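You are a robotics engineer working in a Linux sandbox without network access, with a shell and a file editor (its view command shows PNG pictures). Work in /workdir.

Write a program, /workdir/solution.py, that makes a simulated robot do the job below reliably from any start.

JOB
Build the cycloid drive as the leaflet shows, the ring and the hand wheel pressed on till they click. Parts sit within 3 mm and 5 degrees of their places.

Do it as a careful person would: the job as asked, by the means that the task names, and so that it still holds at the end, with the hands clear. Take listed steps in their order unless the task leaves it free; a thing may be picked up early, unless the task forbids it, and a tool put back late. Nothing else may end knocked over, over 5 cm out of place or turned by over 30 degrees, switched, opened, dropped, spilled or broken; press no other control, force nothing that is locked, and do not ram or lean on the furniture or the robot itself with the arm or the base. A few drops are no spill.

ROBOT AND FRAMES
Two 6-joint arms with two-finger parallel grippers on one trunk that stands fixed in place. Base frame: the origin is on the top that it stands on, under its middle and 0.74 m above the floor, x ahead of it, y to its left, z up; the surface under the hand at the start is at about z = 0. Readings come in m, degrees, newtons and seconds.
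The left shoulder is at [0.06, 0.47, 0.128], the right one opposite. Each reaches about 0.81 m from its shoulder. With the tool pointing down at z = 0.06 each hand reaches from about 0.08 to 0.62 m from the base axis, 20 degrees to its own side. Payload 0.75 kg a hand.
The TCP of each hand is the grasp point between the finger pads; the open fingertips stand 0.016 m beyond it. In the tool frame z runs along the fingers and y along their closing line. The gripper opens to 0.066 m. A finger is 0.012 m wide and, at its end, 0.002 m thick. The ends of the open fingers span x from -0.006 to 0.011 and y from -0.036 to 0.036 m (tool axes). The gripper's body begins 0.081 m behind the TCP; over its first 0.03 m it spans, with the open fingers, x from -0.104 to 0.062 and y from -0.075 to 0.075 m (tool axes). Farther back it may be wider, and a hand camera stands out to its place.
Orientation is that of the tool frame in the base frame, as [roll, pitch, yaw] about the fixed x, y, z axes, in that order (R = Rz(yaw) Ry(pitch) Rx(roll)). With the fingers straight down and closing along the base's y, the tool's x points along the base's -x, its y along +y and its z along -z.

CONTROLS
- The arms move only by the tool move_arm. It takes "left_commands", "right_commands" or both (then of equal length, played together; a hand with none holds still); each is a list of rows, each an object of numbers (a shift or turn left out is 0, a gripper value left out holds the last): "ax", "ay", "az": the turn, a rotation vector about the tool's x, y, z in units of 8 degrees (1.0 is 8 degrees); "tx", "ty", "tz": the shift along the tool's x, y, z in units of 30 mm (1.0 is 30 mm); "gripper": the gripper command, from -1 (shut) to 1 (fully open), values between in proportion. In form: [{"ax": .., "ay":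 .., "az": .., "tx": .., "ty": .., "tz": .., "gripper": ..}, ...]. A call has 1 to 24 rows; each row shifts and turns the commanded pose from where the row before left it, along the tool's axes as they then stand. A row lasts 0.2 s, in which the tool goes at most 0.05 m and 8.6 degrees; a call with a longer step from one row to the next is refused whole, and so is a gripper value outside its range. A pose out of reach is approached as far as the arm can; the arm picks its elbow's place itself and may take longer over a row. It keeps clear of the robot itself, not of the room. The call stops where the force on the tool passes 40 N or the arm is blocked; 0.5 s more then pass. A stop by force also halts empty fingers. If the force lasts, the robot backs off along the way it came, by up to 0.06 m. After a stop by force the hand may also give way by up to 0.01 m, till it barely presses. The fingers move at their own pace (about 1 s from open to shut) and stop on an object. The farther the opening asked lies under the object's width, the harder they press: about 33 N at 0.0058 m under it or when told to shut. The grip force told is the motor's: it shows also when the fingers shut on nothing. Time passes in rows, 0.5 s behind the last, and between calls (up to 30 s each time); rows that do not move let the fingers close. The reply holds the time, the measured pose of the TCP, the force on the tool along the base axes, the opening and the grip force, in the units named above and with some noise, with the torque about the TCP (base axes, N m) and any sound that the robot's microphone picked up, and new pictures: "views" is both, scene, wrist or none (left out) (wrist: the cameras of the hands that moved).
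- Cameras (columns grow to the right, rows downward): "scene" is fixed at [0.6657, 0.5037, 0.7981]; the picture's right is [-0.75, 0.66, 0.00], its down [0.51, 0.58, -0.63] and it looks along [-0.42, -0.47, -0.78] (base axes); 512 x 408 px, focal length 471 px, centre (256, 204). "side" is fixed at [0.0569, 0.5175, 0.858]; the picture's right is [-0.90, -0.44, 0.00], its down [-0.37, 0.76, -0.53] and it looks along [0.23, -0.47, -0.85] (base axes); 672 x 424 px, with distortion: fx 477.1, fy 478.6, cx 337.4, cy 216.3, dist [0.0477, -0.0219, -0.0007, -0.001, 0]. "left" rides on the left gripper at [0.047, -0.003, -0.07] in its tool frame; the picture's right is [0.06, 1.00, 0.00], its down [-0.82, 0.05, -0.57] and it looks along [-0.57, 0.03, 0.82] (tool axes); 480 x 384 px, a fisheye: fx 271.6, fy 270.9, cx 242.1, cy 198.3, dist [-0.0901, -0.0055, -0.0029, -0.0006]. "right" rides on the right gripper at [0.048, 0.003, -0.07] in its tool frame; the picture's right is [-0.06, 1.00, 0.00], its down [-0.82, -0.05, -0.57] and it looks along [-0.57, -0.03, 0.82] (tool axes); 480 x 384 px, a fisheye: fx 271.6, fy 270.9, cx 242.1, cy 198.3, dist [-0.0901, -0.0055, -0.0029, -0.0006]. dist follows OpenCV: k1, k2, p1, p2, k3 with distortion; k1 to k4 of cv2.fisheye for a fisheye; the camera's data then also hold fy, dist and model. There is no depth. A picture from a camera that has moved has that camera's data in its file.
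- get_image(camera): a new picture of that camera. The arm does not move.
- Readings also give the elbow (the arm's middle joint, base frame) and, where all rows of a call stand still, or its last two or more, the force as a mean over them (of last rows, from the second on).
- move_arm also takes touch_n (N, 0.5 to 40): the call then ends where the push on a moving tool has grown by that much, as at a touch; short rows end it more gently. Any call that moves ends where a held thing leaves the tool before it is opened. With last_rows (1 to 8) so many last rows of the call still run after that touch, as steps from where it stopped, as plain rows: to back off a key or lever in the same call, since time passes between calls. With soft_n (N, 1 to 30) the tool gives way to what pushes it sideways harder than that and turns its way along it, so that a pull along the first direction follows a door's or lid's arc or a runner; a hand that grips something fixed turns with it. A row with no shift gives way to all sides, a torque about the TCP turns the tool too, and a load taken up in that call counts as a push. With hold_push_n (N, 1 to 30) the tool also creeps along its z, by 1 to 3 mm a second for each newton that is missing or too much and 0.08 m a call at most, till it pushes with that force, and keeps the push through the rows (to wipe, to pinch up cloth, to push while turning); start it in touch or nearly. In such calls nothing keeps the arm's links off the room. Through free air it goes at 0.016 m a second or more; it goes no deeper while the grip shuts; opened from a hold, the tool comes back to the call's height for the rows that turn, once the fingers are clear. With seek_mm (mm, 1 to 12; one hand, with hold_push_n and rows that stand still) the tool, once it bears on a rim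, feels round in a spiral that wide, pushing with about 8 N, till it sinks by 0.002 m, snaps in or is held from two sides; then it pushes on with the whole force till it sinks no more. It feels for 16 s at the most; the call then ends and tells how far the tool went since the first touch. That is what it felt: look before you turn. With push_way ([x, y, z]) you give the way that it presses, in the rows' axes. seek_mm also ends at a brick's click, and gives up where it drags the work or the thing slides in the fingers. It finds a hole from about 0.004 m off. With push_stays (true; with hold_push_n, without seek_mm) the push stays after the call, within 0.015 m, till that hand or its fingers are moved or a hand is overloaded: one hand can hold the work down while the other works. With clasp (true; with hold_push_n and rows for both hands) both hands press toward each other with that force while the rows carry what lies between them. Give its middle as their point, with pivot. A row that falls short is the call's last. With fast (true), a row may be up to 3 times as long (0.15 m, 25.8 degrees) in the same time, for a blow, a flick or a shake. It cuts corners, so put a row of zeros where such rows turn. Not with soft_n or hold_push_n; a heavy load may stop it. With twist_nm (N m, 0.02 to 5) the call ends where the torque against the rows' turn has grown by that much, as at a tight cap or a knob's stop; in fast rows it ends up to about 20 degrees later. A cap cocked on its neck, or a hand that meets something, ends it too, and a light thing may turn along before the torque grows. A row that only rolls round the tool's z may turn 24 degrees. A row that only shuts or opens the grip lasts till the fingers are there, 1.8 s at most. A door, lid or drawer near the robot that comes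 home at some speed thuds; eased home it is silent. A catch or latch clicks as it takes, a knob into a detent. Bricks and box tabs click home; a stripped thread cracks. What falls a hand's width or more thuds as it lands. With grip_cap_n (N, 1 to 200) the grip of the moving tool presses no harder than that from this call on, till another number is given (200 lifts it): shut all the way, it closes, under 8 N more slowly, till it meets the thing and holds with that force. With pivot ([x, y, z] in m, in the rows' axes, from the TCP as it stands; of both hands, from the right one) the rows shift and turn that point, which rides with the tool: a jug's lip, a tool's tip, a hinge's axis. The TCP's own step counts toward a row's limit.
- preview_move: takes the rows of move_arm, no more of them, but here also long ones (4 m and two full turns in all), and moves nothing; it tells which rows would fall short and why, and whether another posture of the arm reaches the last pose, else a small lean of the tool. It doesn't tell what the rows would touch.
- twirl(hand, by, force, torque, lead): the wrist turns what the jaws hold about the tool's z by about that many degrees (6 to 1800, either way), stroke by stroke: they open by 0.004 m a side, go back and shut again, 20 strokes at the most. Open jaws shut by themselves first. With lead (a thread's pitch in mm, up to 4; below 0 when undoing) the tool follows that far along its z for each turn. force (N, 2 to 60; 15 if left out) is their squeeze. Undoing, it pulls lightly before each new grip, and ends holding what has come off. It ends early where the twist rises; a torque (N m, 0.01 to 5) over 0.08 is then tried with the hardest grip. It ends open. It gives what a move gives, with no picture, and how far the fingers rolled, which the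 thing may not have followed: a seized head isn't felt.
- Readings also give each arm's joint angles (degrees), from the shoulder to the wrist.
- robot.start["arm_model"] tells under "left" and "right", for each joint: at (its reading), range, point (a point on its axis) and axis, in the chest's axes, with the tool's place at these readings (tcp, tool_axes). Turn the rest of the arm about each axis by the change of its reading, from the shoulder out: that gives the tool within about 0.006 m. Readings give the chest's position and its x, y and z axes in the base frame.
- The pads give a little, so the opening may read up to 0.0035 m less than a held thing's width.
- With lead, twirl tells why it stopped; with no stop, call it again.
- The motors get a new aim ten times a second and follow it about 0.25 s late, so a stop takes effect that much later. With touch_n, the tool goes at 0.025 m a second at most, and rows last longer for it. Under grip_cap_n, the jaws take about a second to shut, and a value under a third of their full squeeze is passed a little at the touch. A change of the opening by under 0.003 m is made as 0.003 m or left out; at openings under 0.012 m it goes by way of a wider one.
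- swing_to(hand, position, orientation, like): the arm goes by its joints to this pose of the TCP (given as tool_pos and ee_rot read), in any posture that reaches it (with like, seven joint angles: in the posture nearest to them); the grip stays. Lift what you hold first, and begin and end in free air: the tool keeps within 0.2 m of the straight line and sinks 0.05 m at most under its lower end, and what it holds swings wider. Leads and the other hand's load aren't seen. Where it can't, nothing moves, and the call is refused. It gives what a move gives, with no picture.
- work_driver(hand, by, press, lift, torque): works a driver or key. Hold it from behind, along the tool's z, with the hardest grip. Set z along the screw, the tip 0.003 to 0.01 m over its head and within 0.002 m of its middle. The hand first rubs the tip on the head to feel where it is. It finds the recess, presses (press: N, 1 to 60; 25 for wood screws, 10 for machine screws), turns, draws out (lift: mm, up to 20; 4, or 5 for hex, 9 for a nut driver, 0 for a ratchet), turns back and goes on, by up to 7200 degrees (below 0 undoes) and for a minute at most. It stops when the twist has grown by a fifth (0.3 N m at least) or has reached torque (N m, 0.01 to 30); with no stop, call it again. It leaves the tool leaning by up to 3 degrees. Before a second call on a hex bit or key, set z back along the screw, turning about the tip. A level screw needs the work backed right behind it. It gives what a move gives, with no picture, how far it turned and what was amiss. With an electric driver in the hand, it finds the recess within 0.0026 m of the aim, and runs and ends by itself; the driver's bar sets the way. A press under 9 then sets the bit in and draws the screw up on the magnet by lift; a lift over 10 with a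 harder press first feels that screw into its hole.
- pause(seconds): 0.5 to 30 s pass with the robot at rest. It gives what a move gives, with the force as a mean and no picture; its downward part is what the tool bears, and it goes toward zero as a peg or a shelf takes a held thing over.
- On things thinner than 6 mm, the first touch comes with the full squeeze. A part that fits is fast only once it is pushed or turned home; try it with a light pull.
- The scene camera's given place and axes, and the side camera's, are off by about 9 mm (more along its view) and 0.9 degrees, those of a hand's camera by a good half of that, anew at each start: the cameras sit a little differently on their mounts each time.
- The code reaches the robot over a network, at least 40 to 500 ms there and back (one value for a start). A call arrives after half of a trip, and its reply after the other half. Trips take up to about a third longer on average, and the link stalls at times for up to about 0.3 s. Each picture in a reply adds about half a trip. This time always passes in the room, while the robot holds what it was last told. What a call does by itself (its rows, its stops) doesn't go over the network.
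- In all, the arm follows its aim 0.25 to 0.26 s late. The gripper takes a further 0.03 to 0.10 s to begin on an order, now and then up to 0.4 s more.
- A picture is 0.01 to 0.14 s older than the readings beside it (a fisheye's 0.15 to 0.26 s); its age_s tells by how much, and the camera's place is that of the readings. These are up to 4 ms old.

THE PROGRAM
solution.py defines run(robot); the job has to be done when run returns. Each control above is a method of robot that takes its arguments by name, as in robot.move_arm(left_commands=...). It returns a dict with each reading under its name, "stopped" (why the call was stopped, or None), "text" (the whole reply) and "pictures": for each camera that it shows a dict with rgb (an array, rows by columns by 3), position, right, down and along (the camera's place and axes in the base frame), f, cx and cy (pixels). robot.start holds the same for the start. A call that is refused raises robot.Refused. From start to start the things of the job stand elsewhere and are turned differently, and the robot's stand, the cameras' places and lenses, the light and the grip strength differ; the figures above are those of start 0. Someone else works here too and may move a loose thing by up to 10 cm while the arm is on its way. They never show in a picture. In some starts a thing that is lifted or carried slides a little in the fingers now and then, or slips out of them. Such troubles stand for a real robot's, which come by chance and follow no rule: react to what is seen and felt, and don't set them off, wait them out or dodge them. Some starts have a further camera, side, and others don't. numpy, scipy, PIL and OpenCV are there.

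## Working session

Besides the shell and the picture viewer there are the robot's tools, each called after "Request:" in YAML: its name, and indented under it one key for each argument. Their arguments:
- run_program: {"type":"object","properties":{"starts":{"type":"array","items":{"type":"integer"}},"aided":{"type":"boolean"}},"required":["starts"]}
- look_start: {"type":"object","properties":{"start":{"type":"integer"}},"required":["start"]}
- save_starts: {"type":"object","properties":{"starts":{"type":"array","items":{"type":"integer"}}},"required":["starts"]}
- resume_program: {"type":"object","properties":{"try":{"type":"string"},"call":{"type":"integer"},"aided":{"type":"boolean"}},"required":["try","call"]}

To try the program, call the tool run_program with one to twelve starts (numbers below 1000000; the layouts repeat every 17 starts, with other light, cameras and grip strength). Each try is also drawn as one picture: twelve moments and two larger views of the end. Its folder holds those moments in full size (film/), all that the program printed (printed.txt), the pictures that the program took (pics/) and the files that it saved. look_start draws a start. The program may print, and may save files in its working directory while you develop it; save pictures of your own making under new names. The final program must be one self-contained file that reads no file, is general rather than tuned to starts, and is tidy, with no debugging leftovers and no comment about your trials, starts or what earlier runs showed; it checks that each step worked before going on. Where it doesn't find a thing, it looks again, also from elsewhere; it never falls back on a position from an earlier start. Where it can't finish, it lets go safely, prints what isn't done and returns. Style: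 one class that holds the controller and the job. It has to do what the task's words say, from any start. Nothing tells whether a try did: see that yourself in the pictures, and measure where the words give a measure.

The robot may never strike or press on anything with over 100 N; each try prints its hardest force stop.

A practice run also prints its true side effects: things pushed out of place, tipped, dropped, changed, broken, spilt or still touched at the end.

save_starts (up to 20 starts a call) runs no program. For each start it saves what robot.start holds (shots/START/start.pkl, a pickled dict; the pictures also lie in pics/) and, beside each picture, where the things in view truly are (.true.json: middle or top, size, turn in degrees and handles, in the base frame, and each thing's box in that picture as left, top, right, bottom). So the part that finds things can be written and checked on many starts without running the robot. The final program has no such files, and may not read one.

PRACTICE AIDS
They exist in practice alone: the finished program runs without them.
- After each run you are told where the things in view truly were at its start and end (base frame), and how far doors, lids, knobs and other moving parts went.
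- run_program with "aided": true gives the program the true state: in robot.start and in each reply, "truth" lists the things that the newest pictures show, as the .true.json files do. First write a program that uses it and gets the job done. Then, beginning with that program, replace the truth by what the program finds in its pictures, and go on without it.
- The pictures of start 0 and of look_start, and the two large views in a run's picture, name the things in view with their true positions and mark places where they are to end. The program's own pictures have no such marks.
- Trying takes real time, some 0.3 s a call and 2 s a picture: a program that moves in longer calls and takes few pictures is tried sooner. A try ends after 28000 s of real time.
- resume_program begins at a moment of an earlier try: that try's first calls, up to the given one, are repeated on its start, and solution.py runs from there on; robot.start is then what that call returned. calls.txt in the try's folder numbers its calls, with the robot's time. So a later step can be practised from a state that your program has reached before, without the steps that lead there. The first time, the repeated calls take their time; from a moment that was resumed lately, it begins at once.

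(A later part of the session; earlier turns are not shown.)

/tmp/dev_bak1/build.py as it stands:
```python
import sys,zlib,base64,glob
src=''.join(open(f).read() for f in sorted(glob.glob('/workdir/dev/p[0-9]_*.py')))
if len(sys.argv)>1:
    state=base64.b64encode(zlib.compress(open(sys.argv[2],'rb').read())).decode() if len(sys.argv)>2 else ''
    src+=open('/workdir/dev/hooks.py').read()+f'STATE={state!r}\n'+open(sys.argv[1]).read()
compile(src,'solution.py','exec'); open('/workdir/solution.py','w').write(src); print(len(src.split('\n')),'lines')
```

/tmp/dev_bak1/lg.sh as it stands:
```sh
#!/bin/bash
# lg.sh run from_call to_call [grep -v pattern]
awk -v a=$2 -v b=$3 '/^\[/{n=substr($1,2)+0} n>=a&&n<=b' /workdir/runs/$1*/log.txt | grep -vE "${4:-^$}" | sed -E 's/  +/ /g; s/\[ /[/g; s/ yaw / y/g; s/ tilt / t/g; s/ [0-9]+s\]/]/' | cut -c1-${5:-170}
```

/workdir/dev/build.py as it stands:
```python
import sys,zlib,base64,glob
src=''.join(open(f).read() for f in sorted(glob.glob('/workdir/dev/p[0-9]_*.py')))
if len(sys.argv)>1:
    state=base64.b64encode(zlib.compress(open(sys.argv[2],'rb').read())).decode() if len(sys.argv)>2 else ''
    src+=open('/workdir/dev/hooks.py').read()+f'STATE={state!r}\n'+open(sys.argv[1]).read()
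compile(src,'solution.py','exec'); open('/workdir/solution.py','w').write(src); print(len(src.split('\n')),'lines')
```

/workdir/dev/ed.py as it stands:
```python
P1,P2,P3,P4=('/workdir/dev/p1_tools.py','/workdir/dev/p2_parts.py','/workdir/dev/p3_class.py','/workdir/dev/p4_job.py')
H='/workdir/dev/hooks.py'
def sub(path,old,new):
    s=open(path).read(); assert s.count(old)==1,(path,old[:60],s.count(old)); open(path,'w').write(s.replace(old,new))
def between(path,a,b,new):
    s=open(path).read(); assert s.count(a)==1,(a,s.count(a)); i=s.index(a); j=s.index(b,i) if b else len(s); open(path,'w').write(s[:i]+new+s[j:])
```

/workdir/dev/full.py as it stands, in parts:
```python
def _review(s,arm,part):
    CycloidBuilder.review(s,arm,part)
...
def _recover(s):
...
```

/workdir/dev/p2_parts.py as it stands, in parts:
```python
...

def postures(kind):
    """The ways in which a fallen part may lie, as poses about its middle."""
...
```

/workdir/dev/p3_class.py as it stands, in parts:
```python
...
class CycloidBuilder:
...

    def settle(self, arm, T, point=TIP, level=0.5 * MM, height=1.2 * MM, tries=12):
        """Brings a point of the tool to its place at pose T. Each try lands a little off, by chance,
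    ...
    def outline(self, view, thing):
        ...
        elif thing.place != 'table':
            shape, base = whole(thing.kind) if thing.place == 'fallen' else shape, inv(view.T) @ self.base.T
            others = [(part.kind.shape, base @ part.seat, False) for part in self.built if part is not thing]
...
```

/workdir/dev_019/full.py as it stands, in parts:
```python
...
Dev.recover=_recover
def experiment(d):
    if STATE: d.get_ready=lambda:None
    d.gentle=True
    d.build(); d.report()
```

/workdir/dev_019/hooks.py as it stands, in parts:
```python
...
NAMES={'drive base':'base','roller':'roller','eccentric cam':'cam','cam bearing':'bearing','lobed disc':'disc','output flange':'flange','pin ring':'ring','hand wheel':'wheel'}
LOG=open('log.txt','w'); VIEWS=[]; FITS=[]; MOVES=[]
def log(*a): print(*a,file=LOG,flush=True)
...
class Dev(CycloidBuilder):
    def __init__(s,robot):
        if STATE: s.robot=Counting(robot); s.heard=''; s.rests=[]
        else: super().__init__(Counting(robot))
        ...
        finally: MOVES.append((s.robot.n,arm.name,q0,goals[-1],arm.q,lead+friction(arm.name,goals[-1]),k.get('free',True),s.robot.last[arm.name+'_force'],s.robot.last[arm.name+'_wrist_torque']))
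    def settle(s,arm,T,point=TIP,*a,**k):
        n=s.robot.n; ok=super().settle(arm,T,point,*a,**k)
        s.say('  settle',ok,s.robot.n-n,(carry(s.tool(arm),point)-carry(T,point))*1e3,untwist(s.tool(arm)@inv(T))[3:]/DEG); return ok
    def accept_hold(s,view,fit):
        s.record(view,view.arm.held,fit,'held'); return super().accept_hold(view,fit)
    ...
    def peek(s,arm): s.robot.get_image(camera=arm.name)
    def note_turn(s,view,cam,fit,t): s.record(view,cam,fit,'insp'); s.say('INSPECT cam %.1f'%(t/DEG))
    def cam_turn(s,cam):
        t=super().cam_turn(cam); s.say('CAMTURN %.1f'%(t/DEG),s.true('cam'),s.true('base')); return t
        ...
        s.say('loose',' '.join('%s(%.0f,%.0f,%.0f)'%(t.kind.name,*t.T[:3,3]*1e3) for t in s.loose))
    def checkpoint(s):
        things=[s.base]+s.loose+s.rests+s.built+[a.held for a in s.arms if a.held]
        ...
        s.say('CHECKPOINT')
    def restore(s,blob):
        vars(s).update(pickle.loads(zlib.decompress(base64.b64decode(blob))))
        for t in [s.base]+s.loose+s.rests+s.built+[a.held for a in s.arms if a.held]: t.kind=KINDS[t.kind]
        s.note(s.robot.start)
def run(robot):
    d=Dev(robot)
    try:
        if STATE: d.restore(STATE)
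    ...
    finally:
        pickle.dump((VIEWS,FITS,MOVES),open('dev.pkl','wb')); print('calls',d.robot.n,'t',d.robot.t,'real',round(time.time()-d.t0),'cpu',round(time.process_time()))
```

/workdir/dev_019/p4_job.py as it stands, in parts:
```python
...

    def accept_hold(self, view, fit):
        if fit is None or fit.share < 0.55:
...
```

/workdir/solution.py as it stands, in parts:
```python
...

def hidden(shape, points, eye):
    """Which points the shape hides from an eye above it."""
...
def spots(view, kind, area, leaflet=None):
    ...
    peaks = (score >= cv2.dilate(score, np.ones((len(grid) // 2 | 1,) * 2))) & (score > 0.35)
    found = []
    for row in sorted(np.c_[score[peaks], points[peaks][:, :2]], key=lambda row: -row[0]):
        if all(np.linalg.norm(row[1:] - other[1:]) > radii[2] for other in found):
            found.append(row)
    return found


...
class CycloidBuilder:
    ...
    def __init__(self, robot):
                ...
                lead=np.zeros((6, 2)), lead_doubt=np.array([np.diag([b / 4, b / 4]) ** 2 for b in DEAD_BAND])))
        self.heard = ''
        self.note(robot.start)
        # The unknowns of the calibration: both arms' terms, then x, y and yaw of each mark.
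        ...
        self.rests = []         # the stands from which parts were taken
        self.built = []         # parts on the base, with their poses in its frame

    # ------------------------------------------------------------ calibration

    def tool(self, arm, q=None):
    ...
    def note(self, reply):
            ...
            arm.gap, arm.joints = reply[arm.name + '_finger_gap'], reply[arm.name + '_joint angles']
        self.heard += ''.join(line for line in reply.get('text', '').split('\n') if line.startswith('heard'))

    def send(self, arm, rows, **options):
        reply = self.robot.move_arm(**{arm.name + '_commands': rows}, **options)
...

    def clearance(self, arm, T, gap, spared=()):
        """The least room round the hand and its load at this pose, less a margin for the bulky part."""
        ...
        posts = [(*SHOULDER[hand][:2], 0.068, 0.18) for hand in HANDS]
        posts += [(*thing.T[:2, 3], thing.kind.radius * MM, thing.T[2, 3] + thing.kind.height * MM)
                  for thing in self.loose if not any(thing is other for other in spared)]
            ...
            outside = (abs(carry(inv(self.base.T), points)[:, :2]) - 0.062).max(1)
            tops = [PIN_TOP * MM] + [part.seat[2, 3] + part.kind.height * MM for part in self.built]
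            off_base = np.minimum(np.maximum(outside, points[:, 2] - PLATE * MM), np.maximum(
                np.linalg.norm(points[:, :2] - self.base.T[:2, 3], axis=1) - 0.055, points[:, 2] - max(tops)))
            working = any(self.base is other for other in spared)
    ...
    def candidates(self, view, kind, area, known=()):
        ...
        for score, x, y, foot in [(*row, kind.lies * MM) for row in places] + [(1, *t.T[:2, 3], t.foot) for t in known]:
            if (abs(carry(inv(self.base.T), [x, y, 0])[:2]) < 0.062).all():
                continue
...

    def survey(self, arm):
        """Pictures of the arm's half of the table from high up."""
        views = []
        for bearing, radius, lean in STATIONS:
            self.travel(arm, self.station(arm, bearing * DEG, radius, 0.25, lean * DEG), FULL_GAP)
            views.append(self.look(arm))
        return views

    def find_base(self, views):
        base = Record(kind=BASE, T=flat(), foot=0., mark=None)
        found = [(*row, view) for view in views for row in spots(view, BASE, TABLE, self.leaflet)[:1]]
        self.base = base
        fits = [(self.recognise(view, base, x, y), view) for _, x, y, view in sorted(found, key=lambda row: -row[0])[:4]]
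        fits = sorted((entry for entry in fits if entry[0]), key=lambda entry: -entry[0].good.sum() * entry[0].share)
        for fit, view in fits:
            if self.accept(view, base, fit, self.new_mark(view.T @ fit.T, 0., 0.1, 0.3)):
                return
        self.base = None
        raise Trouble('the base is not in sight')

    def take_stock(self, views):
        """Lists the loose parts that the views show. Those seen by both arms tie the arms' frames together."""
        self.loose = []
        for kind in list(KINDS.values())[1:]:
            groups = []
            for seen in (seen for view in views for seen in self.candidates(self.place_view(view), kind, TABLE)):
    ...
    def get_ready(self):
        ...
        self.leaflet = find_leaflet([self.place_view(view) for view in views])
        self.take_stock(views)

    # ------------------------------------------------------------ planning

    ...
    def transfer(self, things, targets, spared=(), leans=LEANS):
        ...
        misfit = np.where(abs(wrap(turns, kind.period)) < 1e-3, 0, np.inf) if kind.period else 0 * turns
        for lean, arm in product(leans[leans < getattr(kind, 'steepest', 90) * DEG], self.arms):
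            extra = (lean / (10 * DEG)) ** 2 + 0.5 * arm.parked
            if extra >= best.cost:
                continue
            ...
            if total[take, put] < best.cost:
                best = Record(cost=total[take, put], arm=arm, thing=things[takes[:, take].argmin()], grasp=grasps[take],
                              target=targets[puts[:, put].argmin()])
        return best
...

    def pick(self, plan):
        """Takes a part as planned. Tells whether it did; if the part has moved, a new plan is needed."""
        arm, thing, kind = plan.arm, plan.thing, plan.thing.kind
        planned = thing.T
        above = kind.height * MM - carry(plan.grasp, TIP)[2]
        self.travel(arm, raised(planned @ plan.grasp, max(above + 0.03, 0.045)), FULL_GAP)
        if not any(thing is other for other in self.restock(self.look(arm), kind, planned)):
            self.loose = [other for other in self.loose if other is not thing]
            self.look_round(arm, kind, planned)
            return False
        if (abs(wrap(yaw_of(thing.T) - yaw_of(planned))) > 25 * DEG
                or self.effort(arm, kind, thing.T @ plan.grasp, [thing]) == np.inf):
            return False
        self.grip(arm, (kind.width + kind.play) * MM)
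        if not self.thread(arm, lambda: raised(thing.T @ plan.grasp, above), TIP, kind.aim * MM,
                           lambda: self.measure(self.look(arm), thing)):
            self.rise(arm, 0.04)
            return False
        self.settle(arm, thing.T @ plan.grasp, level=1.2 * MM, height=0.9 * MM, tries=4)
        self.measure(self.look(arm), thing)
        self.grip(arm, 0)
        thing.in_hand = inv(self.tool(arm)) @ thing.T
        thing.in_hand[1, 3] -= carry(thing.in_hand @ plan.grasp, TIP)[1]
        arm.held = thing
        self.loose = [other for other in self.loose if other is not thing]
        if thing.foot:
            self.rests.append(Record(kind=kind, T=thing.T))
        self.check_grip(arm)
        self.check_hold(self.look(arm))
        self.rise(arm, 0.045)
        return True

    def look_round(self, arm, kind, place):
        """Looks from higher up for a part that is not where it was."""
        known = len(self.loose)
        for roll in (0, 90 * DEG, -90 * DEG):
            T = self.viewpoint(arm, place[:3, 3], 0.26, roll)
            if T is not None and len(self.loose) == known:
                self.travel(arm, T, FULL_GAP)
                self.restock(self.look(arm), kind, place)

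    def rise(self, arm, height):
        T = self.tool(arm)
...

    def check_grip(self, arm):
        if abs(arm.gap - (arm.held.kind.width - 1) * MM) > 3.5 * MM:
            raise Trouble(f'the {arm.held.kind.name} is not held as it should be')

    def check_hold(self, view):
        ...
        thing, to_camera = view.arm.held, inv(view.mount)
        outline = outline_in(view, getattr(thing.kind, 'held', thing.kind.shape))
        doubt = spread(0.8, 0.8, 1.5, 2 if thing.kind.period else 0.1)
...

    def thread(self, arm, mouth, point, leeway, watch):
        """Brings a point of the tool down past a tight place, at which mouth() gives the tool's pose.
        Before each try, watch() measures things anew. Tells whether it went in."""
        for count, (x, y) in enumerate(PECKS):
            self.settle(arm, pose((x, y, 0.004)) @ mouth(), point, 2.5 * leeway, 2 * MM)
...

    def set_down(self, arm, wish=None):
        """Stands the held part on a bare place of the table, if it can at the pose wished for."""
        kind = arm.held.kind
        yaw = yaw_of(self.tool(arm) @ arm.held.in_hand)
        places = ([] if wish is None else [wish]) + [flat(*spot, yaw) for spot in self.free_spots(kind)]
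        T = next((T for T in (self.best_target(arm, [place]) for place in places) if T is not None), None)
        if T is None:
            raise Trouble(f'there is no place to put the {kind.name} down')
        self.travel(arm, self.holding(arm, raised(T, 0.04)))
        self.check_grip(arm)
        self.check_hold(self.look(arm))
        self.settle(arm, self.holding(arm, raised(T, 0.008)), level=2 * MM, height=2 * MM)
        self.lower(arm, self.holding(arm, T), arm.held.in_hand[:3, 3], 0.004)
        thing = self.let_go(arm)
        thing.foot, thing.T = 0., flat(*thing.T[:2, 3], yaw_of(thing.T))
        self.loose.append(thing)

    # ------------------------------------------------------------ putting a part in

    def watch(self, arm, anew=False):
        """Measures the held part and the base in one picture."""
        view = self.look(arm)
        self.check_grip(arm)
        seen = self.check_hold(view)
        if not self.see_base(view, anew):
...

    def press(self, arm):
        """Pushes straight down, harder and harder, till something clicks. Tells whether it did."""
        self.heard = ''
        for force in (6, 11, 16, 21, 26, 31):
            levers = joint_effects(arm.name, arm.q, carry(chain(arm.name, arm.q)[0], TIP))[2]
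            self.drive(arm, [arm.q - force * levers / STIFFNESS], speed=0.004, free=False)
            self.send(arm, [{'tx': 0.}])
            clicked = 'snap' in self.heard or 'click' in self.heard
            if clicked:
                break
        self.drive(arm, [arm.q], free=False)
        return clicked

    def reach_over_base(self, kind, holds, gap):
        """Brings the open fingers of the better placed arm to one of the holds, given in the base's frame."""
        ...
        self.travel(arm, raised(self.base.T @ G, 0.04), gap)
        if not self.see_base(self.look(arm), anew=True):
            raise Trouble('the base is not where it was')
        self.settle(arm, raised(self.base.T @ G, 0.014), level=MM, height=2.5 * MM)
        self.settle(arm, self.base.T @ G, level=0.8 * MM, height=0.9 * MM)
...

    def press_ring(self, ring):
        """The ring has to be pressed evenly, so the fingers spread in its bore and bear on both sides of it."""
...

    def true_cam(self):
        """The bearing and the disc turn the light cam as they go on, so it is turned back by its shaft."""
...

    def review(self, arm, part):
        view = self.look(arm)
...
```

```bash
cd /workdir && python3 - <<'E'
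exec(open('/workdir/dev/ed.py').read())
sub(P4,'''        for lean, arm in product(leans[leans < getattr(kind, 'steepest', 90) * DEG], self.arms):
            extra = (lean / (10 * DEG)) ** 2 + 0.5 * arm.parked
''','''        for lean, arm in product(leans, self.arms):
            extra = (lean / (10 * DEG)) ** 2 + 0.5 * arm.parked + 4 * (kind is CAM and lean > OVERHEAD)
''')
between(P4,'    def pick(self','    def rise(','''    def pick(self, plan):
        """Takes a part as planned. Tells whether it did; if the part has moved, a new plan is needed."""
        arm, thing, kind = plan.arm, plan.thing, plan.thing.kind
        planned = thing.T
        above = top_of(kind, planned) - carry(planned @ plan.grasp, TIP)[2]
        self.travel(arm, raised(planned @ plan.grasp, max(above + 0.03, 0.045)), FULL_GAP)
        if thing.place == 'table' and not self.still_there(arm, thing, plan.grasp):
            return False
        self.grip(arm, plan.gap)
        if not self.thread(arm, lambda: raised(thing.T @ plan.grasp, above), TIP, kind.leeway * MM,
                           lambda: self.measure(self.look(arm), thing), PECKS[:8]):
            self.rise(arm, 0.04)
            return False
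        self.settle(arm, thing.T @ plan.grasp, level=1.1 * MM, height=0.8 * MM, tries=4)
        self.measure(self.look(arm), thing)
        self.grip(arm, 0)
        thing.in_hand = inv(self.tool(arm)) @ thing.T
        thing.in_hand[1, 3] -= carry(thing.in_hand @ plan.grasp, TIP)[1]
        arm.held = thing
        self.forget(thing)
        if thing.foot:
            self.rests.append(Record(kind=kind, T=thing.T))
        self.check_grip(arm)
        self.check_hold(self.look(arm))
        self.rise(arm, 0.045)
        return True

    def still_there(self, arm, thing, hold):
        """Whether a loose part is still fit to be taken by this hold. If it is gone, looks round for it."""
        kind, before = thing.kind, thing.T
        if any(thing is other for other in self.restock(self.look(arm), kind, before)):
            return (abs(wrap(yaw_of(thing.T) - yaw_of(before))) < 25 * DEG
                    and self.effort(arm, kind, thing.T @ hold, [thing]) < np.inf)
        self.forget(thing)
        known = len(self.loose)
        for view in self.look_round(before[:3, 3], 0.26):
            self.restock(view, kind, before)
            if len(self.loose) > known:
                break
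        return False

    def forget(self, thing):
        self.loose = [other for other in self.loose if other is not thing]

''')
sub(P4,'''best = Record(cost=total[take, put], arm=arm, thing=things[takes[:, take].argmin()], grasp=grasps[take],
                              target=targets[puts[:, put].argmin()])''','''best = Record(cost=total[take, put], arm=arm, thing=things[takes[:, take].argmin()],
                              grasp=grasps[take], gap=(kind.width + kind.play) * MM, target=targets[puts[:, put].argmin()])''')
sub(P4,'''    def check_grip(self, arm):
        if abs(arm.gap - (arm.held.kind.width - 1) * MM) > 3.5 * MM:
            raise Trouble(f'the {arm.held.kind.name} is not held as it should be')
''','''    def gripped(self, arm):
        return abs(arm.gap - (arm.held.kind.width - 1) * MM) < 3.5 * MM

    def check_grip(self, arm):
        if not self.gripped(arm):
            raise Trouble(f'the {arm.held.kind.name} is not held as it should be')
''')
sub(P4,"getattr(thing.kind, 'held', thing.kind.shape)","whole(thing.kind)")
sub(P4,"def thread(self, arm, mouth, point, leeway, watch):","def thread(self, arm, mouth, point, leeway, watch, pecks):")
sub(P4,"enumerate(PECKS):","enumerate(pecks):")
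between(P4,'    def set_down(self','    # ------------------------------------------------------------ putting a part in','''    def set_down(self, arm, wish=None):
        """Stands the held part on a bare place of the table, if it can at the pose wished for. A part that
        was taken lying is turned as upright as the table lets the hand, and tips onto its foot from there."""
        thing, kind = arm.held, arm.held.kind
        self.check_grip(arm)
        self.check_hold(self.look(arm))
        swing = pose(TIP, (0, -np.sign(thing.in_hand[0, 2]) * 2 * DEG, 0)) @ pose(-TIP)
        while carry(inv(thing.in_hand), HAND_BULK)[:, 2].min() < 0.016 and thing.in_hand[2, 2] > -0.95:
            thing.in_hand = swing @ thing.in_hand
        yaw = yaw_of(self.tool(arm) @ thing.in_hand)
        spots_near = sorted(self.free_spots(kind)[:80], key=lambda spot: np.linalg.norm(spot - self.tool(arm)[:2, 3]))
        places = ([] if wish is None else [wish]) + [flat(*spot, yaw) for spot in spots_near]
        T = next((T for T in (self.best_target(arm, [place]) for place in places) if T is not None), None)
        if T is None:
            raise Trouble(f'there is no place to put the {kind.name} down')
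        self.travel(arm, self.holding(arm, raised(T, 0.04)))
        self.check_grip(arm)
        self.settle(arm, self.holding(arm, raised(T, 0.01)), level=2 * MM, height=2 * MM)
        self.lower(arm, self.holding(arm, T), thing.in_hand[:3, 3], 0.004)
        self.let_go(arm)
        thing.place, thing.foot, thing.T = 'table', 0., flat(*thing.T[:2, 3], yaw_of(thing.T))
        self.loose.append(thing)

''')
between(P4,'    def watch(self','    def press(self','''    def check_base(self, view, anew=True):
        if not self.see_base(view, anew):
            self.base_lost = True
            raise Trouble('the base is not where it was')

    def watch(self, arm, anew=False):
        """Measures the held part and the base in one picture."""
        view = self.look(arm)
        self.check_grip(arm)
        self.check_hold(view)
        self.check_base(view, anew)
        return True

    def insert(self, arm):
        """Takes the held part to a free seat and leaves it there."""
        kind = arm.held.kind
        for _ in range(4):
            base = self.base.T
            target = self.best_target(arm, [base @ seat for seat in self.seats(kind)], [self.base])
            if target is None:
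                raise Trouble(f'the {kind.name} can\\'t reach its seat as it is held')
            seat, tool = inv(base) @ target, self.holding(arm, target)
            self.travel(arm, raised(tool, self.summit() + 0.012 - seat[2, 3]))
            self.watch(arm, anew=True)
            change = inv(tool) @ self.holding(arm, self.base.T @ seat)
            if np.linalg.norm(change[:3, 3]) < 0.008 and np.linalg.norm(untwist(change)[3:]) < 6 * DEG:
                break
        self.clicked = False
        pecks = PECKS[:2] if kind is WHEEL else PECKS       # a wheel that misses swings round in the fingers
        for height, shift, leeway in kind.gates:
            gate = pose((shift * MM, 0, height * MM - seat[2, 3])) @ seat
            if not self.thread(arm, lambda: self.holding(arm, self.base.T @ gate), arm.held.in_hand[:3, 3],
                               leeway * MM, lambda: self.watch(arm), pecks):
                raise Trouble(f'the {kind.name} does not go on')
        if kind not in (FLANGE, WHEEL):     # these slide down by themselves: the hand would turn the cam with them
            self.lower(arm, self.holding(arm, self.base.T @ seat), arm.held.in_hand[:3, 3], 0.003)
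        self.enter(self.let_go(arm), seat)

    def enter(self, part, seat):
        """Counts a part as built; it has yet to be checked."""
        part.place, part.seat, part.checked = 'base', seat, False
        self.built.append(part)

    def inspect(self, view, part):
        """A part's pose relative to its seat, or None if the view doesn't show it there."""
        seat = inv(view.T) @ self.base.T @ part.seat
        doubt = spread(0.8, 1, 0.7, 6 if part.kind.period else 0.1)
        fit = fit_pose(view, self.outline(view, part), seat, doubt, (6, 4, 3, 2, 2))
        seen = fit and fit.share > (0.45 if part.kind is WHEEL else 0.58)
        return inv(seat) @ fit.T if seen and in_place(part.kind, inv(seat) @ fit.T) else None

    def height_over_seat(self, part):
        """How high a part lies over its seat, or None if it isn't seen there from any side."""
        arm = next((arm for arm in self.arms if not arm.parked), self.arms[0])
        for views in ([self.look(arm)], self.look_round(self.base.T[:3, 3], 0.19)):
            for view in views:
                T = self.inspect(view, part) if self.see_base(view, anew=True) else None
                if T is not None:
                    return T[2, 3]
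        return None

''')
between(P4,'    def press(self','    def reach_over_base','''    def press(self, arm):
        """Pushes straight down, harder and harder, till something clicks."""
        for force in (6, 11, 16, 21, 26, 31):
            levers = joint_effects(arm.name, arm.q, carry(chain(arm.name, arm.q)[0], TIP))[2]
            self.drive(arm, [arm.q - force * levers / STIFFNESS], speed=0.004, free=False)
            self.send(arm, [{'tx': 0.}])
            if self.clicked:
                break
        self.drive(arm, [arm.q], free=False)

''')
sub(P4,'''        if not self.see_base(self.look(arm), anew=True):
            raise Trouble('the base is not where it was')
        self.settle(arm, raised''','''        self.check_base(self.look(arm))
        self.settle(arm, raised''')
between(P4,'    def press_ring(','    def true_cam','''    def press_ring(self):
        """The ring has to be pressed evenly, so the fingers spread in its bore and bear on both sides of it."""
        arm = self.reach_over_base(RING, holds((0, 0, 29.5), 6, 30 * DEG), 0.057)
        self.grip(arm, FULL_GAP)
        self.press(arm)
        self.grip(arm, 0.056)
        self.rise(arm, 0.05)
        self.grip(arm, FULL_GAP)

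    def press_wheel(self):
        arm = self.reach_over_base(WHEEL, holds((0, 0, 64), 12), 0.014)
        self.lower(arm, raised(self.tool(arm), -0.005), TIP, 0.002)
        self.press(arm)
        self.rise(arm, 0.05)
        self.grip(arm, FULL_GAP)

    def cam_turn(self, cam):
        """By how much the cam is turned from its place, as seen from four sides."""
        turns = []
        for yaw in np.arange(4) * TURN / 4:
            options = [(arm, self.base.T @ grasp((10 * np.cos(yaw), 10 * np.sin(yaw), 56, yaw), lean), lean)
                       for arm in self.arms for lean in LEANS[LEANS < OVERHEAD]]
            costs = [self.strain(arm, T, FULL_GAP, [self.base]) + 9 * arm.parked + 5 * abs(lean) for arm, T, lean in options]
            if min(costs) < np.inf:
                arm, T, _ = options[np.argmin(costs)]
                self.travel(arm, T, FULL_GAP)
                view = self.look(arm)
                self.check_base(view, anew=not turns)
                guess = inv(view.T) @ self.base.T @ cam.seat
                fit = fit_pose(view, outline_in(view, SUNK_CAM), guess, spread(1.5, 0.2, 0.05, 20), (7, 5, 3, 2, 2))
                if fit and fit.share > 0.55:
                    turns.append(yaw_of(inv(guess) @ fit.T))
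        return np.mean(turns) if turns else 0.

''')
between(P4,'    def review(self',None,'''    def finish(self, part):
        """Checks that the part sits at its seat, and does what else it needs there."""
        kind = part.kind
        height = self.height_over_seat(part)
        if kind in (RING, WHEEL) and not self.clicked and (height is not None or kind is WHEEL):
            (self.press_ring if kind is RING else self.press_wheel)()
            height = self.height_over_seat(part)
            if not self.clicked and height is not None and (kind is WHEEL or height > 1.3 * MM):
                raise Trouble(f'the {kind.name} has not clicked')
        if height is None and not (kind is WHEEL and self.clicked):
            self.built.pop()
            raise Trouble(f'the {kind.name} is not at its seat')
        if kind is DISC:
            self.true_cam()
        part.checked = True

    # ------------------------------------------------------------ parts that fell

    def find_missing(self, kind):
        """Looks for a part that fell or was overlooked: on the base, then wherever its colour shows."""
        thing = self.examine(kind, self.base.T[:2, 3])
        if thing is None:
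            views = [view for arm in self.arms for view in self.survey(arm)]
            rows = [row for view in views for row in spots([view], kind, TABLE, self.leaflet)]
            for place in distinct([row for row in rows if not self.on_base(row[1:])], self.whereabouts(kind), 0.02)[:6]:
                thing = thing or self.examine(kind, place[1:])
        if thing is None:
            raise Trouble(f'a {kind.name} is nowhere to be seen')
        for seat in self.seats(kind):
            if in_place(kind, inv(self.base.T @ seat) @ thing.T):
                return self.enter(thing, seat)
        foot = kind.lies * MM * (thing.T[2, 3] > kind.lies * MM / 2)
        if tilt_of(thing.T) < 4 * DEG and abs(thing.T[2, 3] - foot) < 3 * MM and not self.on_base(thing.T[:2, 3]):
            thing.place, thing.foot, thing.T = 'table', foot, flat(*thing.T[:2, 3], yaw_of(thing.T), foot)
            return self.loose.append(thing)
        plan = self.rescue(thing)
        if self.pick(plan):
            self.set_down(plan.arm)

    def whereabouts(self, kind):
        """Where the known parts of a kind are."""
        return ([thing.T[:2, 3] for thing in self.loose if thing.kind is kind]
                + [(self.base.T @ part.seat)[:2, 3] for part in self.built if part.kind is kind])

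    def examine(self, kind, place):
        """Looks closely for a part near a place, however it lies. Gives it, or None."""
        views = list(self.look_round(np.r_[place, 0.01], 0.19))
        if np.linalg.norm(place - self.base.T[:2, 3]) < 0.12:
            for view in views:
                self.see_base(view, anew=view is views[0])
        rows = [np.r_[row, lift] for lift in np.arange(-9, 46, 9) * MM
                for row in spots(views, kind, place + [[-0.075], [0.075]], self.leaflet, lift)]
        best, most = None, 0.55
        for _, x, y, lift in distinct(rows, self.whereabouts(kind), 0.011)[:3]:
            middle = np.array([x, y, max(lift + (kind.bands[0] - min(kind.height / 2, 6)) * MM, 5 * MM)])
            for T in self.likely_poses(views, kind, middle):
                thing = Record(kind=kind, place='fallen', T=T, foot=0.)
                self.follow(views, thing, spread(3, 3, 10, 10), 7)
                share = self.follow(views, thing, spread(1.5, 1.5, 4, 4), 3)
                if share > most and distinct([np.r_[0, thing.T[:2, 3]]], self.whereabouts(kind), 0.008):
                    best, most = thing, share
        return best

    def likely_poses(self, views, kind, middle):
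        """The poses of a fallen part, with its middle near a point, that suit the views best."""
        shifts = lattice(*[np.linspace(-1, 1, 7) * max(kind.radius / 4, 7) * MM] * 2, np.linspace(-8, 8, 5) * MM)
        outlines = [self.outline(view, Record(kind=kind, place='fallen')) for view in views]
        found = []
        for posture in postures(kind):
            T, scores = pose(middle) @ posture, np.zeros(len(shifts))
            for view, outline in zip(views, outlines):
                edges = outline(inv(view.T) @ T)
                if len(edges) >= 14:
                    edges = edges[::len(edges) // 80 + 1]
                    scores += edge_scores(view, edges, inv(view.T) @ T, shifts @ T[:3, :3], 1 + kind.radius / 25)
            found.append((scores.max(), pose(shifts[scores.argmax()]) @ T))
        return [T for _, T in sorted(found, key=lambda entry: -entry[0])[:10]]

    def rescue(self, thing):
        """The best way to take a fallen part: with the fingers level, clear of what lies round it, and
        leaning so that they can stand it up."""
        kind, best = thing.kind, Record(cost=np.inf)
        close = [other for other in self.loose if apart(other.T, thing.T) < (other.kind.radius + kind.radius) * MM + 0.03]
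        round_it = ([(BASE.shape, self.base.T)] + [(part.kind.shape, self.base.T @ part.seat) for part in self.built]
                    + [(other.kind.shape, other.T) for other in close])
        for hold, lean, play in product(kind.holds, np.arange(-90, 91, 5) * DEG, (kind.play, 6)):
            G = grasp(hold, lean) @ pose((0, 0, 3 * MM * abs(np.sin(lean))))
            T, gap = thing.T @ G, (kind.width + play) * MM
            cost = (lean / (20 * DEG)) ** 2 + (T[2, 1] / 0.1) ** 2 + 2 * (play < kind.play)
            if cost >= best.cost or T[2, 2] > -0.5:
                continue
            fingers = carry(T, finger_bulk(gap))
            cost += 0.5 * (sum(inside(shape, carry(inv(where), fingers)).sum() for shape, where in round_it)
                           + (fingers[:, 2] < 0).sum())
            for arm in self.arms:
                total = cost + self.effort(arm, kind, T, [self.base, *close]) if cost < best.cost else np.inf
                if total < best.cost:
                    best = Record(cost=total, arm=arm, thing=thing, grasp=G, gap=gap)
        if best.cost == np.inf:
            raise Trouble(f'the fallen {kind.name} is out of reach')
        return best

    # ------------------------------------------------------------ the job

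    def add_part(self, kind):
        """Takes a loose part to its seat, or to a place from where the other arm can."""
        things = [thing for thing in self.loose if thing.kind is kind]
        targets = [self.base.T @ seat for seat in self.seats(kind)]
        plan = direct = self.transfer(things, targets, [self.base])
        if direct.cost > 8:
            plan = min(direct, self.ferry(things, targets), key=lambda way: way.cost + 4 * (way is not direct))
        if plan.cost == np.inf:
            raise Trouble(f'the {kind.name} is out of reach')
        if not self.pick(plan):
            return
        if plan is direct:
            self.insert(plan.arm)
        else:
            self.set_down(plan.arm, plan.target)

    def free_hands(self):
        """Draws the hands back after a step went wrong, and puts down what they hold."""
        for arm in self.arms:
            if arm.parked:
                continue
            if arm.held and not self.gripped(arm):
                arm.held = None
                self.grip(arm, arm.gap + 0.01)
            self.rise(arm, min(0.05, max(0.12 - self.tool(arm)[2, 3], 0.005)))
            self.anchor(arm)
            if arm.held:
                self.set_down(arm)
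            self.grip(arm, FULL_GAP)
        self.upset = False

    def step(self, kind):
        """Does the next thing that the parts of this kind need."""
        if self.upset:
            self.free_hands()
        elif not self.ready:
            self.get_ready()
        elif self.base_lost:
            self.find_base([view for arm in self.arms for view in self.survey(arm)])
        elif self.built and not self.built[-1].checked:
            self.finish(self.built[-1])
        elif sum(thing.kind is kind for thing in self.loose) < len(self.seats(kind)):
            self.find_missing(kind)
        else:
            self.add_part(kind)

    def done(self, kind):
        return not self.seats(kind) and all(part.checked for part in self.built if part.kind is kind)

    def build(self):
        """Puts in all the parts in their order, as far as that can be done."""
        for kind in PARTS:
            patience = 40 + 4 * len(self.seats(kind))
            while not self.done(kind):
                if patience < 0:
                    return
                try:
                    self.step(kind)
                    patience -= 1
                except Trouble as trouble:
                    print(f'Trying again, as {trouble}.')
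                    self.upset = True
                    patience -= 4

    def run(self):
        self.build()
        for _ in range(3):
            try:
                if self.upset:
                    self.free_hands()
                for arm in self.arms:
                    self.park(arm)
                break
            except Trouble as trouble:
                print(f'The hands are not clear, as {trouble}.')
                self.upset = True
        undone = [kind.name for kind in PARTS if not self.done(kind)]
        print(f'Not done: {", ".join(undone)}.' if undone else 'The drive is built.')


def run(robot):
    CycloidBuilder(robot).run()
''')
sub(P3,"        self.heard = ''\n","        self.clicked = False    # whether a click was heard since the last part went on\n")
sub(P3,"""        self.heard += ''.join(line for line in reply.get('text', '').split('\\n') if line.startswith('heard'))
""","""        heard = ''.join(line for line in reply.get('text', '').split('\\n') if line.startswith('heard'))
        self.clicked |= 'snap' in heard or 'click' in heard
""")
sub(P3,"""        self.built = []         # parts on the base, with their poses in its frame
""","""        self.built = []         # parts on the base, with their poses in its frame
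        self.surveys = 0
        self.ready = self.base_lost = self.upset = False
""")
sub(P3,"""            tops = [PIN_TOP * MM] + [part.seat[2, 3] + part.kind.height * MM for part in self.built]
""","")
sub(P3,"points[:, 2] - max(tops)))","points[:, 2] - self.summit()))")
sub(P3,"    def clearance(self",'''    def summit(self):
        """The height of what is built so far."""
        return max([PIN_TOP * MM] + [top_of(part.kind, part.seat) for part in self.built])

    def on_base(self, place):
        return (abs(carry(inv(self.base.T), [*place, 0])[:2]) < 0.062).all()

    def clearance(self''')
sub(P3,"thing.T[2, 3] + thing.kind.height * MM)","top_of(thing.kind, thing.T))")
sub(P3,"if (abs(carry(inv(self.base.T), [x, y, 0])[:2]) < 0.062).all():","if self.on_base((x, y)):")
between(P3,'    def survey(self','    def take_stock','''    def survey(self, arm):
        """Pictures of the arm's half of the table from high up; each time with the hand turned another way."""
        roll = flat(yaw=(0, 50, -50)[self.surveys // 2 % 3] * DEG)
        self.surveys += 1
        views = []
        for bearing, radius, lean in STATIONS:
            T = self.station(arm, bearing * DEG, radius, 0.25, lean * DEG)
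            self.travel(arm, T @ roll if self.strain(arm, T @ roll, FULL_GAP, least=0.02) < np.inf else T, FULL_GAP)
            views.append(self.look(arm))
        return views

    def find_base(self, views):
        if self.base is None:
            self.base = Record(kind=BASE, place='table', T=flat(1, 0), foot=0.)
        found = [(*row, view) for view in views for row in spots([view], BASE, TABLE, self.leaflet)[:1]]
        found.sort(key=lambda row: -row[0])
        fits = [(self.recognise(view, self.base, x, y), view) for _, x, y, view in found[:4]]
        fits = sorted((entry for entry in fits if entry[0]), key=lambda entry: -entry[0].good.sum() * entry[0].share)
        if not any(self.accept(view, self.base, fit, self.new_mark(view.T @ fit.T, 0., 0.1, 0.3)) for fit, view in fits):
            raise Trouble('the base is not in sight')
        self.base_lost = False

''')
sub(P3,"        for kind in list(KINDS.values())[1:]:\n            groups","        for kind in PARTS:\n            groups")
sub(P3,"        self.take_stock(views)\n","        self.take_stock(views)\n        self.ready = True\n")
sub(P2,'''def postures(kind):''','''def in_place(kind, T):
    """Whether a part with this pose relative to its seat sits there. The cam's turn is put right later."""
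    turn = abs(wrap(yaw_of(T), kind.period)) if kind.period else 0
    return (np.hypot(*T[:2, 3]) < 2.5 * MM and abs(T[2, 3]) < 3.5 * MM and tilt_of(T) < 5 * DEG
            and turn < (15 if kind is CAM else 6) * DEG)


def postures(kind):''')
sub(P2,'''    found = []
    for row in sorted(np.c_[score[peaks], points[peaks][:, :2]], key=lambda row: -row[0]):
        if all(np.linalg.norm(row[1:] - other[1:]) > radii[2] for other in found):
            found.append(row)
    return found
''','''    return distinct(np.c_[score[peaks], points[peaks][:, :2]], [], radii[2])


def distinct(rows, known, least):
    """Of rows that begin with score, x and y, best first, those apart from better ones and from known places."""
    found = []
    for row in sorted(rows, key=lambda row: -row[0]):
        if all(np.linalg.norm(row[1:3] - place) > least for place in known + [other[1:3] for other in found]):
            found.append(row)
    return found
''')
sub(P1,'''def hidden(shape''','''def inside(shape, points):
    """Which points lie in the shape or under it."""
    return np.any([covers(solid, points[:, :2]) & (points[:, 2] < solid.top) for solid in shape], 0)


def hidden(shape''')
E
python3 dev/build.py && python3 -m pyflakes solution.py 2>&1 | head
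```

```text
1790 lines
python3.13: No module named pyflakes
```

```bash
cd /workdir && python3 - <<'E'
exec(open('/workdir/dev/ed.py').read())
sub(P4,"-np.sign(thing.in_hand[0, 2]) * 2 * DEG","np.sign(thing.in_hand[0, 2]) * 2 * DEG")
sub(P4,'''                arm.held = None
                self.grip(arm, arm.gap + 0.01)
            self.rise(arm, min(0.05, max(0.12 - self.tool(arm)[2, 3], 0.005)))
''','''                self.grip(arm, arm.gap + arm.held.kind.play * MM)
                arm.held = None
            self.rise(arm, 0.05)
''')
sub(P4,"        self.clicked = False\n        pecks","        pecks")
sub(P4,"            patience = 40 + 4 * len(self.seats(kind))\n","            patience, self.clicked = 40 + 4 * len(self.seats(kind)), False\n")
sub(P3,"# whether a click was heard since the last part went on","# whether the part that is being put in has clicked")
sub(H,"s.robot=Counting(robot); s.heard=''; s.rests=[]","s.robot=Counting(robot); s.clicked=s.upset=s.base_lost=False; s.ready=True; s.surveys=2; s.rests=[]")
sub(H,'''        for t in [s.base]+s.loose+s.rests+s.built+[a.held for a in s.arms if a.held]: t.kind=KINDS[t.kind]
''','''        for t in [s.base]+s.loose+s.rests+s.built+[a.held for a in s.arms if a.held]: t.kind=KINDS[t.kind]
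        for t in [s.base]+s.loose: t.place='table'
        for t in s.built: t.place='base'; t.checked=getattr(t,'checked',True)
        s.ready=True
''')
between(H,"    def settle(s","    def accept_hold",'''    def settle(s,arm,T,point=TIP,*a,**k):
        n=s.robot.n; super().settle(arm,T,point,*a,**k)
        s.say('  settle True',s.robot.n-n,(carry(s.tool(arm),point)-carry(T,point))*1e3,untwist(s.tool(arm)@inv(T))[3:]/DEG)
''')
between(H,"    def inspect(s","    def pick(s",'''    def spy(s,f,*a):
        global fit_pose
        old=fit_pose; got=[]
        def fit_pose(*a): got.append((a[0],old(*a))); return got[-1][1]
        try: return f(*a),got
        finally: fit_pose=old
    def inspect(s,view,part):
        T,got=s.spy(super().inspect,view,part)
        s.record(view,part,got[-1][1],'insp'); s.say('INSPECT',part.kind.name,None if T is None else show(T)); return T
    def calibrate_mount(s,arm):
        r,got=s.spy(super().calibrate_mount,arm); s.say('MOUNT',arm.name,'%.2f'%got[-1][1].share); return r
    def measure(s,view,thing):
        r,got=s.spy(super().measure,view,thing)
        if thing.place=='fallen': s.record(view,thing,got[-1][1],'fall')
        return r
    def examine(s,kind,place):
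        s.say('EXAMINE',kind.name,place*1e3,'from v%d'%len(VIEWS)); t0=time.process_time(); n=len(VIEWS)
        EXAMS.append(dict(kind=kind.name,place=place,first=n))
        t=super().examine(kind,place); EXAMS[-1].update(last=len(VIEWS),state=s.frozen())
        s.say('EXAMINED',None if t is None else (show(t.T),t.T[:3,2]),'cpu %.0f'%(time.process_time()-t0),[(x['centre'],x['tilt']) for x in s.robot.truth if NAMES.get(x['name'])==kind.name and np.hypot(*(np.array(x['centre'][:2])-place))<0.09]); return t
    def rescue(s,thing):
        p=super().rescue(thing); p.target=thing.T; return p
    def set_down(s,arm,wish=None):
        t=arm.held; s.say('SETDOWN',t.kind.name); super().set_down(arm,wish); s.peek(arm); s.say('SET',show(t.T),s.true(t.kind.name,t.T))
    def finish(s,part):
        super().finish(part)
        s.say('DONE',part.kind.name,s.clicked,s.true(part.kind.name,s.base.T@part.seat),'cam',s.true('cam'),'base',s.true('base')); s.checkpoint()
    def step(s,kind):
        try: super().step(kind)
        except Trouble as t: s.say('TROUBLE',t,'in',[f.name for f in traceback.extract_tb(t.__traceback__)][2:6]); raise
    def free_hands(s):
        super().free_hands(); s.base and s.checkpoint()
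''')
sub(H,"    def note_turn(s,view,cam,fit,t): s.record(view,cam,fit,'insp'); s.say('INSPECT cam %.1f'%(t/DEG))\n","")
between(H,"    def checkpoint(s","    def restore",'''    def frozen(s):
        things=[s.base]+s.loose+s.rests+s.built+[a.held for a in s.arms if a.held]
        for t in things: t.kind=t.kind.name
        blob=pickle.dumps({k:v for k,v in vars(s).items() if k not in('robot','heard','views','t0','last_view') and not callable(v)})
        for t in things: t.kind=KINDS[t.kind]
        return blob
    def checkpoint(s):
        open('state_%d.pkl'%s.robot.n,'wb').write(s.frozen()); s.say('CHECKPOINT')
''')
sub(H,"VIEWS=[]; FITS=[]; MOVES=[]","VIEWS=[]; FITS=[]; MOVES=[]; EXAMS=[]")
sub(H,"pickle.dump((VIEWS,FITS,MOVES),open('dev.pkl','wb'));","pickle.dump((VIEWS,FITS,MOVES),open('dev.pkl','wb')); pickle.dump(EXAMS,open('exams.pkl','wb'));")
open('dev/full.py','w').write("def experiment(d):\n    d.run(); d.report()\n")
open('dev/e8.py','w').write('''def experiment(d):
    global PARTS
    PARTS=PARTS[:1]
    d.run()
''')
E
python3 dev/build.py dev/e8.py runs/019_start121/state_319.pkl
```

```text
1920 lines
```

Request:
resume_program:
  try: "019_start121"
  call: 319
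  aided: true

```text
start 121: the program ran to its end; ended at 955 s after 134 calls; force stops 0; side effects: none; picture: runs/020_start121/film.png
truly, at the start (base frame, m): drive base middle [0.378, -0.01, 0.018], turned -36.0 degrees; roller middle [0.181, -0.08, 0.009], turned -13.0 degrees; roller middle [0.235, -0.103, 0.009], turned -65.0 degrees; roller middle [0.219, 0.2, 0.009], turned 37.0 degrees; roller middle [0.468, 0.3, 0.009], turned 107.0 degrees; roller middle [0.168, -0.119, 0.009], turned -37.0 degrees; roller middle [0.103, 0.001, 0.009], turned 142.0 degrees; roller middle [0.175, 0.131, 0.009], turned 127.0 degrees; eccentric cam middle [0.225, -0.021, 0.021], turned -43.0 degrees; cam bearing middle [0.341, -0.289, 0.005], turned 69.0 degrees; lobed disc middle [0.359, -0.167, 0.014], turned -59.0 degrees; output flange middle [0.244, -0.305, 0.014], turned -85.0 degrees; pin ring middle [0.338, 0.172, 0.012], turned -71.0 degrees; hand wheel middle [0.428, -0.384, 0.009], turned -154.0 degrees; ring rest middle [0.338, 0.172, 0.005], turned -71.0 degrees; disc rest middle [0.359, -0.167, 0.005], turned -59.0 degrees
truly, at the end (base frame, m): drive base middle [0.378, -0.01, 0.018], turned -36.0 degrees; roller middle [0.38, -0.055, 0.019], turned -20.0 degrees; roller middle [0.344, -0.039, 0.019], turned -71.0 degrees; roller middle [0.357, 0.03, 0.019], turned 41.0 degrees; roller middle [0.334, -0.002, 0.019], turned -179.0 degrees; roller middle [0.415, -0.036, 0.019], turned -64.0 degrees; roller middle [0.397, 0.031, 0.019], turned -164.0 degrees; roller middle [0.422, 0.002, 0.019], turned -16.0 degrees; eccentric cam middle [0.225, -0.021, 0.021], turned -43.0 degrees; cam bearing middle [0.341, -0.289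, 0.005], turned 69.0 degrees; lobed disc middle [0.359, -0.167, 0.014], turned -59.0 degrees; output flange middle [0.244, -0.305, 0.014], turned -85.0 degrees; pin ring middle [0.338, 0.172, 0.012], turned -71.0 degrees; hand wheel middle [0.428, -0.384, 0.009], turned -154.0 degrees; sample spool middle [0.14, 0.705, 0.026], turned 0.0 degrees; ring rest middle [0.338, 0.172, 0.005], turned -71.0 degrees
The drive is built.
calls 134 t 954.6 real 179 cpu 15
```

```bash
cd /workdir && dev/lg.sh 020 0 200 "acc base|settle|TEXT" 190; python3 dev/sf.py 020_start121 "name=='roller'" 3 300 5
```

```text
[0] EXAMINE roller [380.77 -11.02] from v0
[10] EXAMINED None cpu 5 [([0.38, -0.055, 0.019], 0), ([0.344, -0.039, 0.019], 0), ([0.357, 0.03, 0.019], 0), ([0.334, -0.002, 0.019], 0), ([0.415, -0.036, 0.019], 0), ([0.397, 0.031, 0.019]
[54] EXAMINE roller [205. 74.5] from v17
[64] EXAMINED ('[214.8 74.9 9.8] y128.1 t97.9', array([-0.96, -0.23, -0.14])) cpu 3 [([0.202, 0.072, 0.008], 90)]
[64] PICK roller left cost 8.6 [214.8 74.9 9.8] y128.1 t97.9 lean 55 to [215. 75. 10.]
[72] fit#3 fall roller v20 0.86/81 d [-0.78 0.4 0.85 4. 8.36 0.01] [214.1 74.9 8.9] y100.5 t88.7 TRUE [202. 72. -3.] y104.0 t90
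[75] lower hand push 5: [-0.83 -0.01 -5.33] F [-0.6, -0.2, -0.4] 
[78] fit#4 fall roller v21 0.77/81 d [0.02 -0.22 0.62 -0.93 0.43 -0.02] [213.5 74.5 8.9] y99.0 t88.6 TRUE [202. 72. -3.] y104.0 t90
[80] fit#5 held roller v22 0.77/57 d [0.08 0.04 -0.14 0.56 0.02 0. ] [213.7 74.6 9.1] y98.9 t88.4 TRUE [202. 72. -3.] y105.0 t90
[81] picked True 0.015
[81] SETDOWN roller
[82] fit#6 held roller v23 0.90/58 d [0.06 0.11 -0.2 0.47 -0.59 0. ] [212.3 74.1 54. ] y100.5 t88.6 TRUE [200. 71. 42.] y105.0 t90
[88] lower roller push 4: [1.44 0.6 1.78] F [-0.3, 1.7, 4.2] 
[93] SET [200.7 78.6 0. ] y166.5 t0.0 TRUE [195. 81. 0.] y-78.0 t0
[93] PICK roller left cost 2.2 [200.7 78.6 0. ] y166.5 t0.0 lean 14 to [425. 1. 10.]
[97] fit#7 acc roller v24 0.96/47 d [-0.18 -0.81 1.44 0. 0. 0. ] [196.5 81.3 1.4] y0.0 t0.0 TRUE [195. 81. 0.] y-78.0 t0
[100] fit#8 acc roller v25 0.83/47 d [-0.24 -0.21 0.32 0.01 -0.02 4.38] [196.3 81.3 0.3] y4.4 t0.0 TRUE [195. 81. 0.] y-78.0 t0
[102] lower hand push 5: [-0.24 0.2 -5.19] F [0.6, 0.0, -1.1] 
[104] fit#9 acc roller v26 0.66/47 d [-0.19 -0.08 0.05 0. -0.02 -3.8 ] [196.2 81.3 0.1] y0.6 t0.0 TRUE [195. 81. 0.] y-78.0 t0
[106] fit#10 held roller v27 0.66/68 d [0.36 0.21 -0.06 0.16 0.63 -0. ] [195.7 81.4 -0. ] y166.5 t0.7 TRUE [194. 81. 0.] y-78.0 t0
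[107] picked True 0.0147
[110] fit#11 held roller v28 0.63/71 d [-0.05 0.15 0.03 0.18 0.35 -0. ] [424.3 1.3 49.5] y-136.6 t0.6 TRUE [422. 3. 49.] y-21.0 t0
[113] fit#13 held roller v29 0.62/71 d [-0.04 0.06 0.24 0.18 -0.05 -0. ] [424.8 0.3 39.6] y-136.5 t0.7 TRUE [423. 2. 39.] y-21.0 t1
[116] lower roller push 5: [2.24 0.19 0.04] F [-2.1, 1.5, 3.3] 
[117] lower roller push 8: [2.17 -0.52 -1.92] F [-1.8, 3.1, -0.8] 
[120] fit#15 held roller v30 0.59/68 d [-0.94 0.26 0.29 -1.16 2.44 -0. ] [425.9 1.1 40.8] y-136.5 t3.1 TRUE [423. 2. 39.] y-19.0 t7
[124] lower roller push 5: [1.78 0.54 -0.22] F [-2.7, 2.6, -1.3] 
[125] lower roller push 8: [1.18 0.63 -5.69] F [-0.4, 1.7, -1.2] 
[127] lower roller push 3: [1.09 0.32 11.96] F [-5.9, 7.3, 1.4] 
[132] fit#18 insp roller v31 0.84/37 d [-0.29 0.11 0.93 -0.12 -0.07 0. ] [424.3 0.7 10.7] y-136.5 t0.1 TRUE [422. 2. 10.] y-16.0 t0
[132] INSPECT roller [-0.3 0.1 0.9] y0.0 t0.1
[132] DONE roller False TRUE [422. 2. 10.] y-16.0 t0 cam TRUE [225. -21. 0.] y-43.0 t0 base TRUE [378. -10. 0.] y-36.0 t0
[132] CHECKPOINT
```

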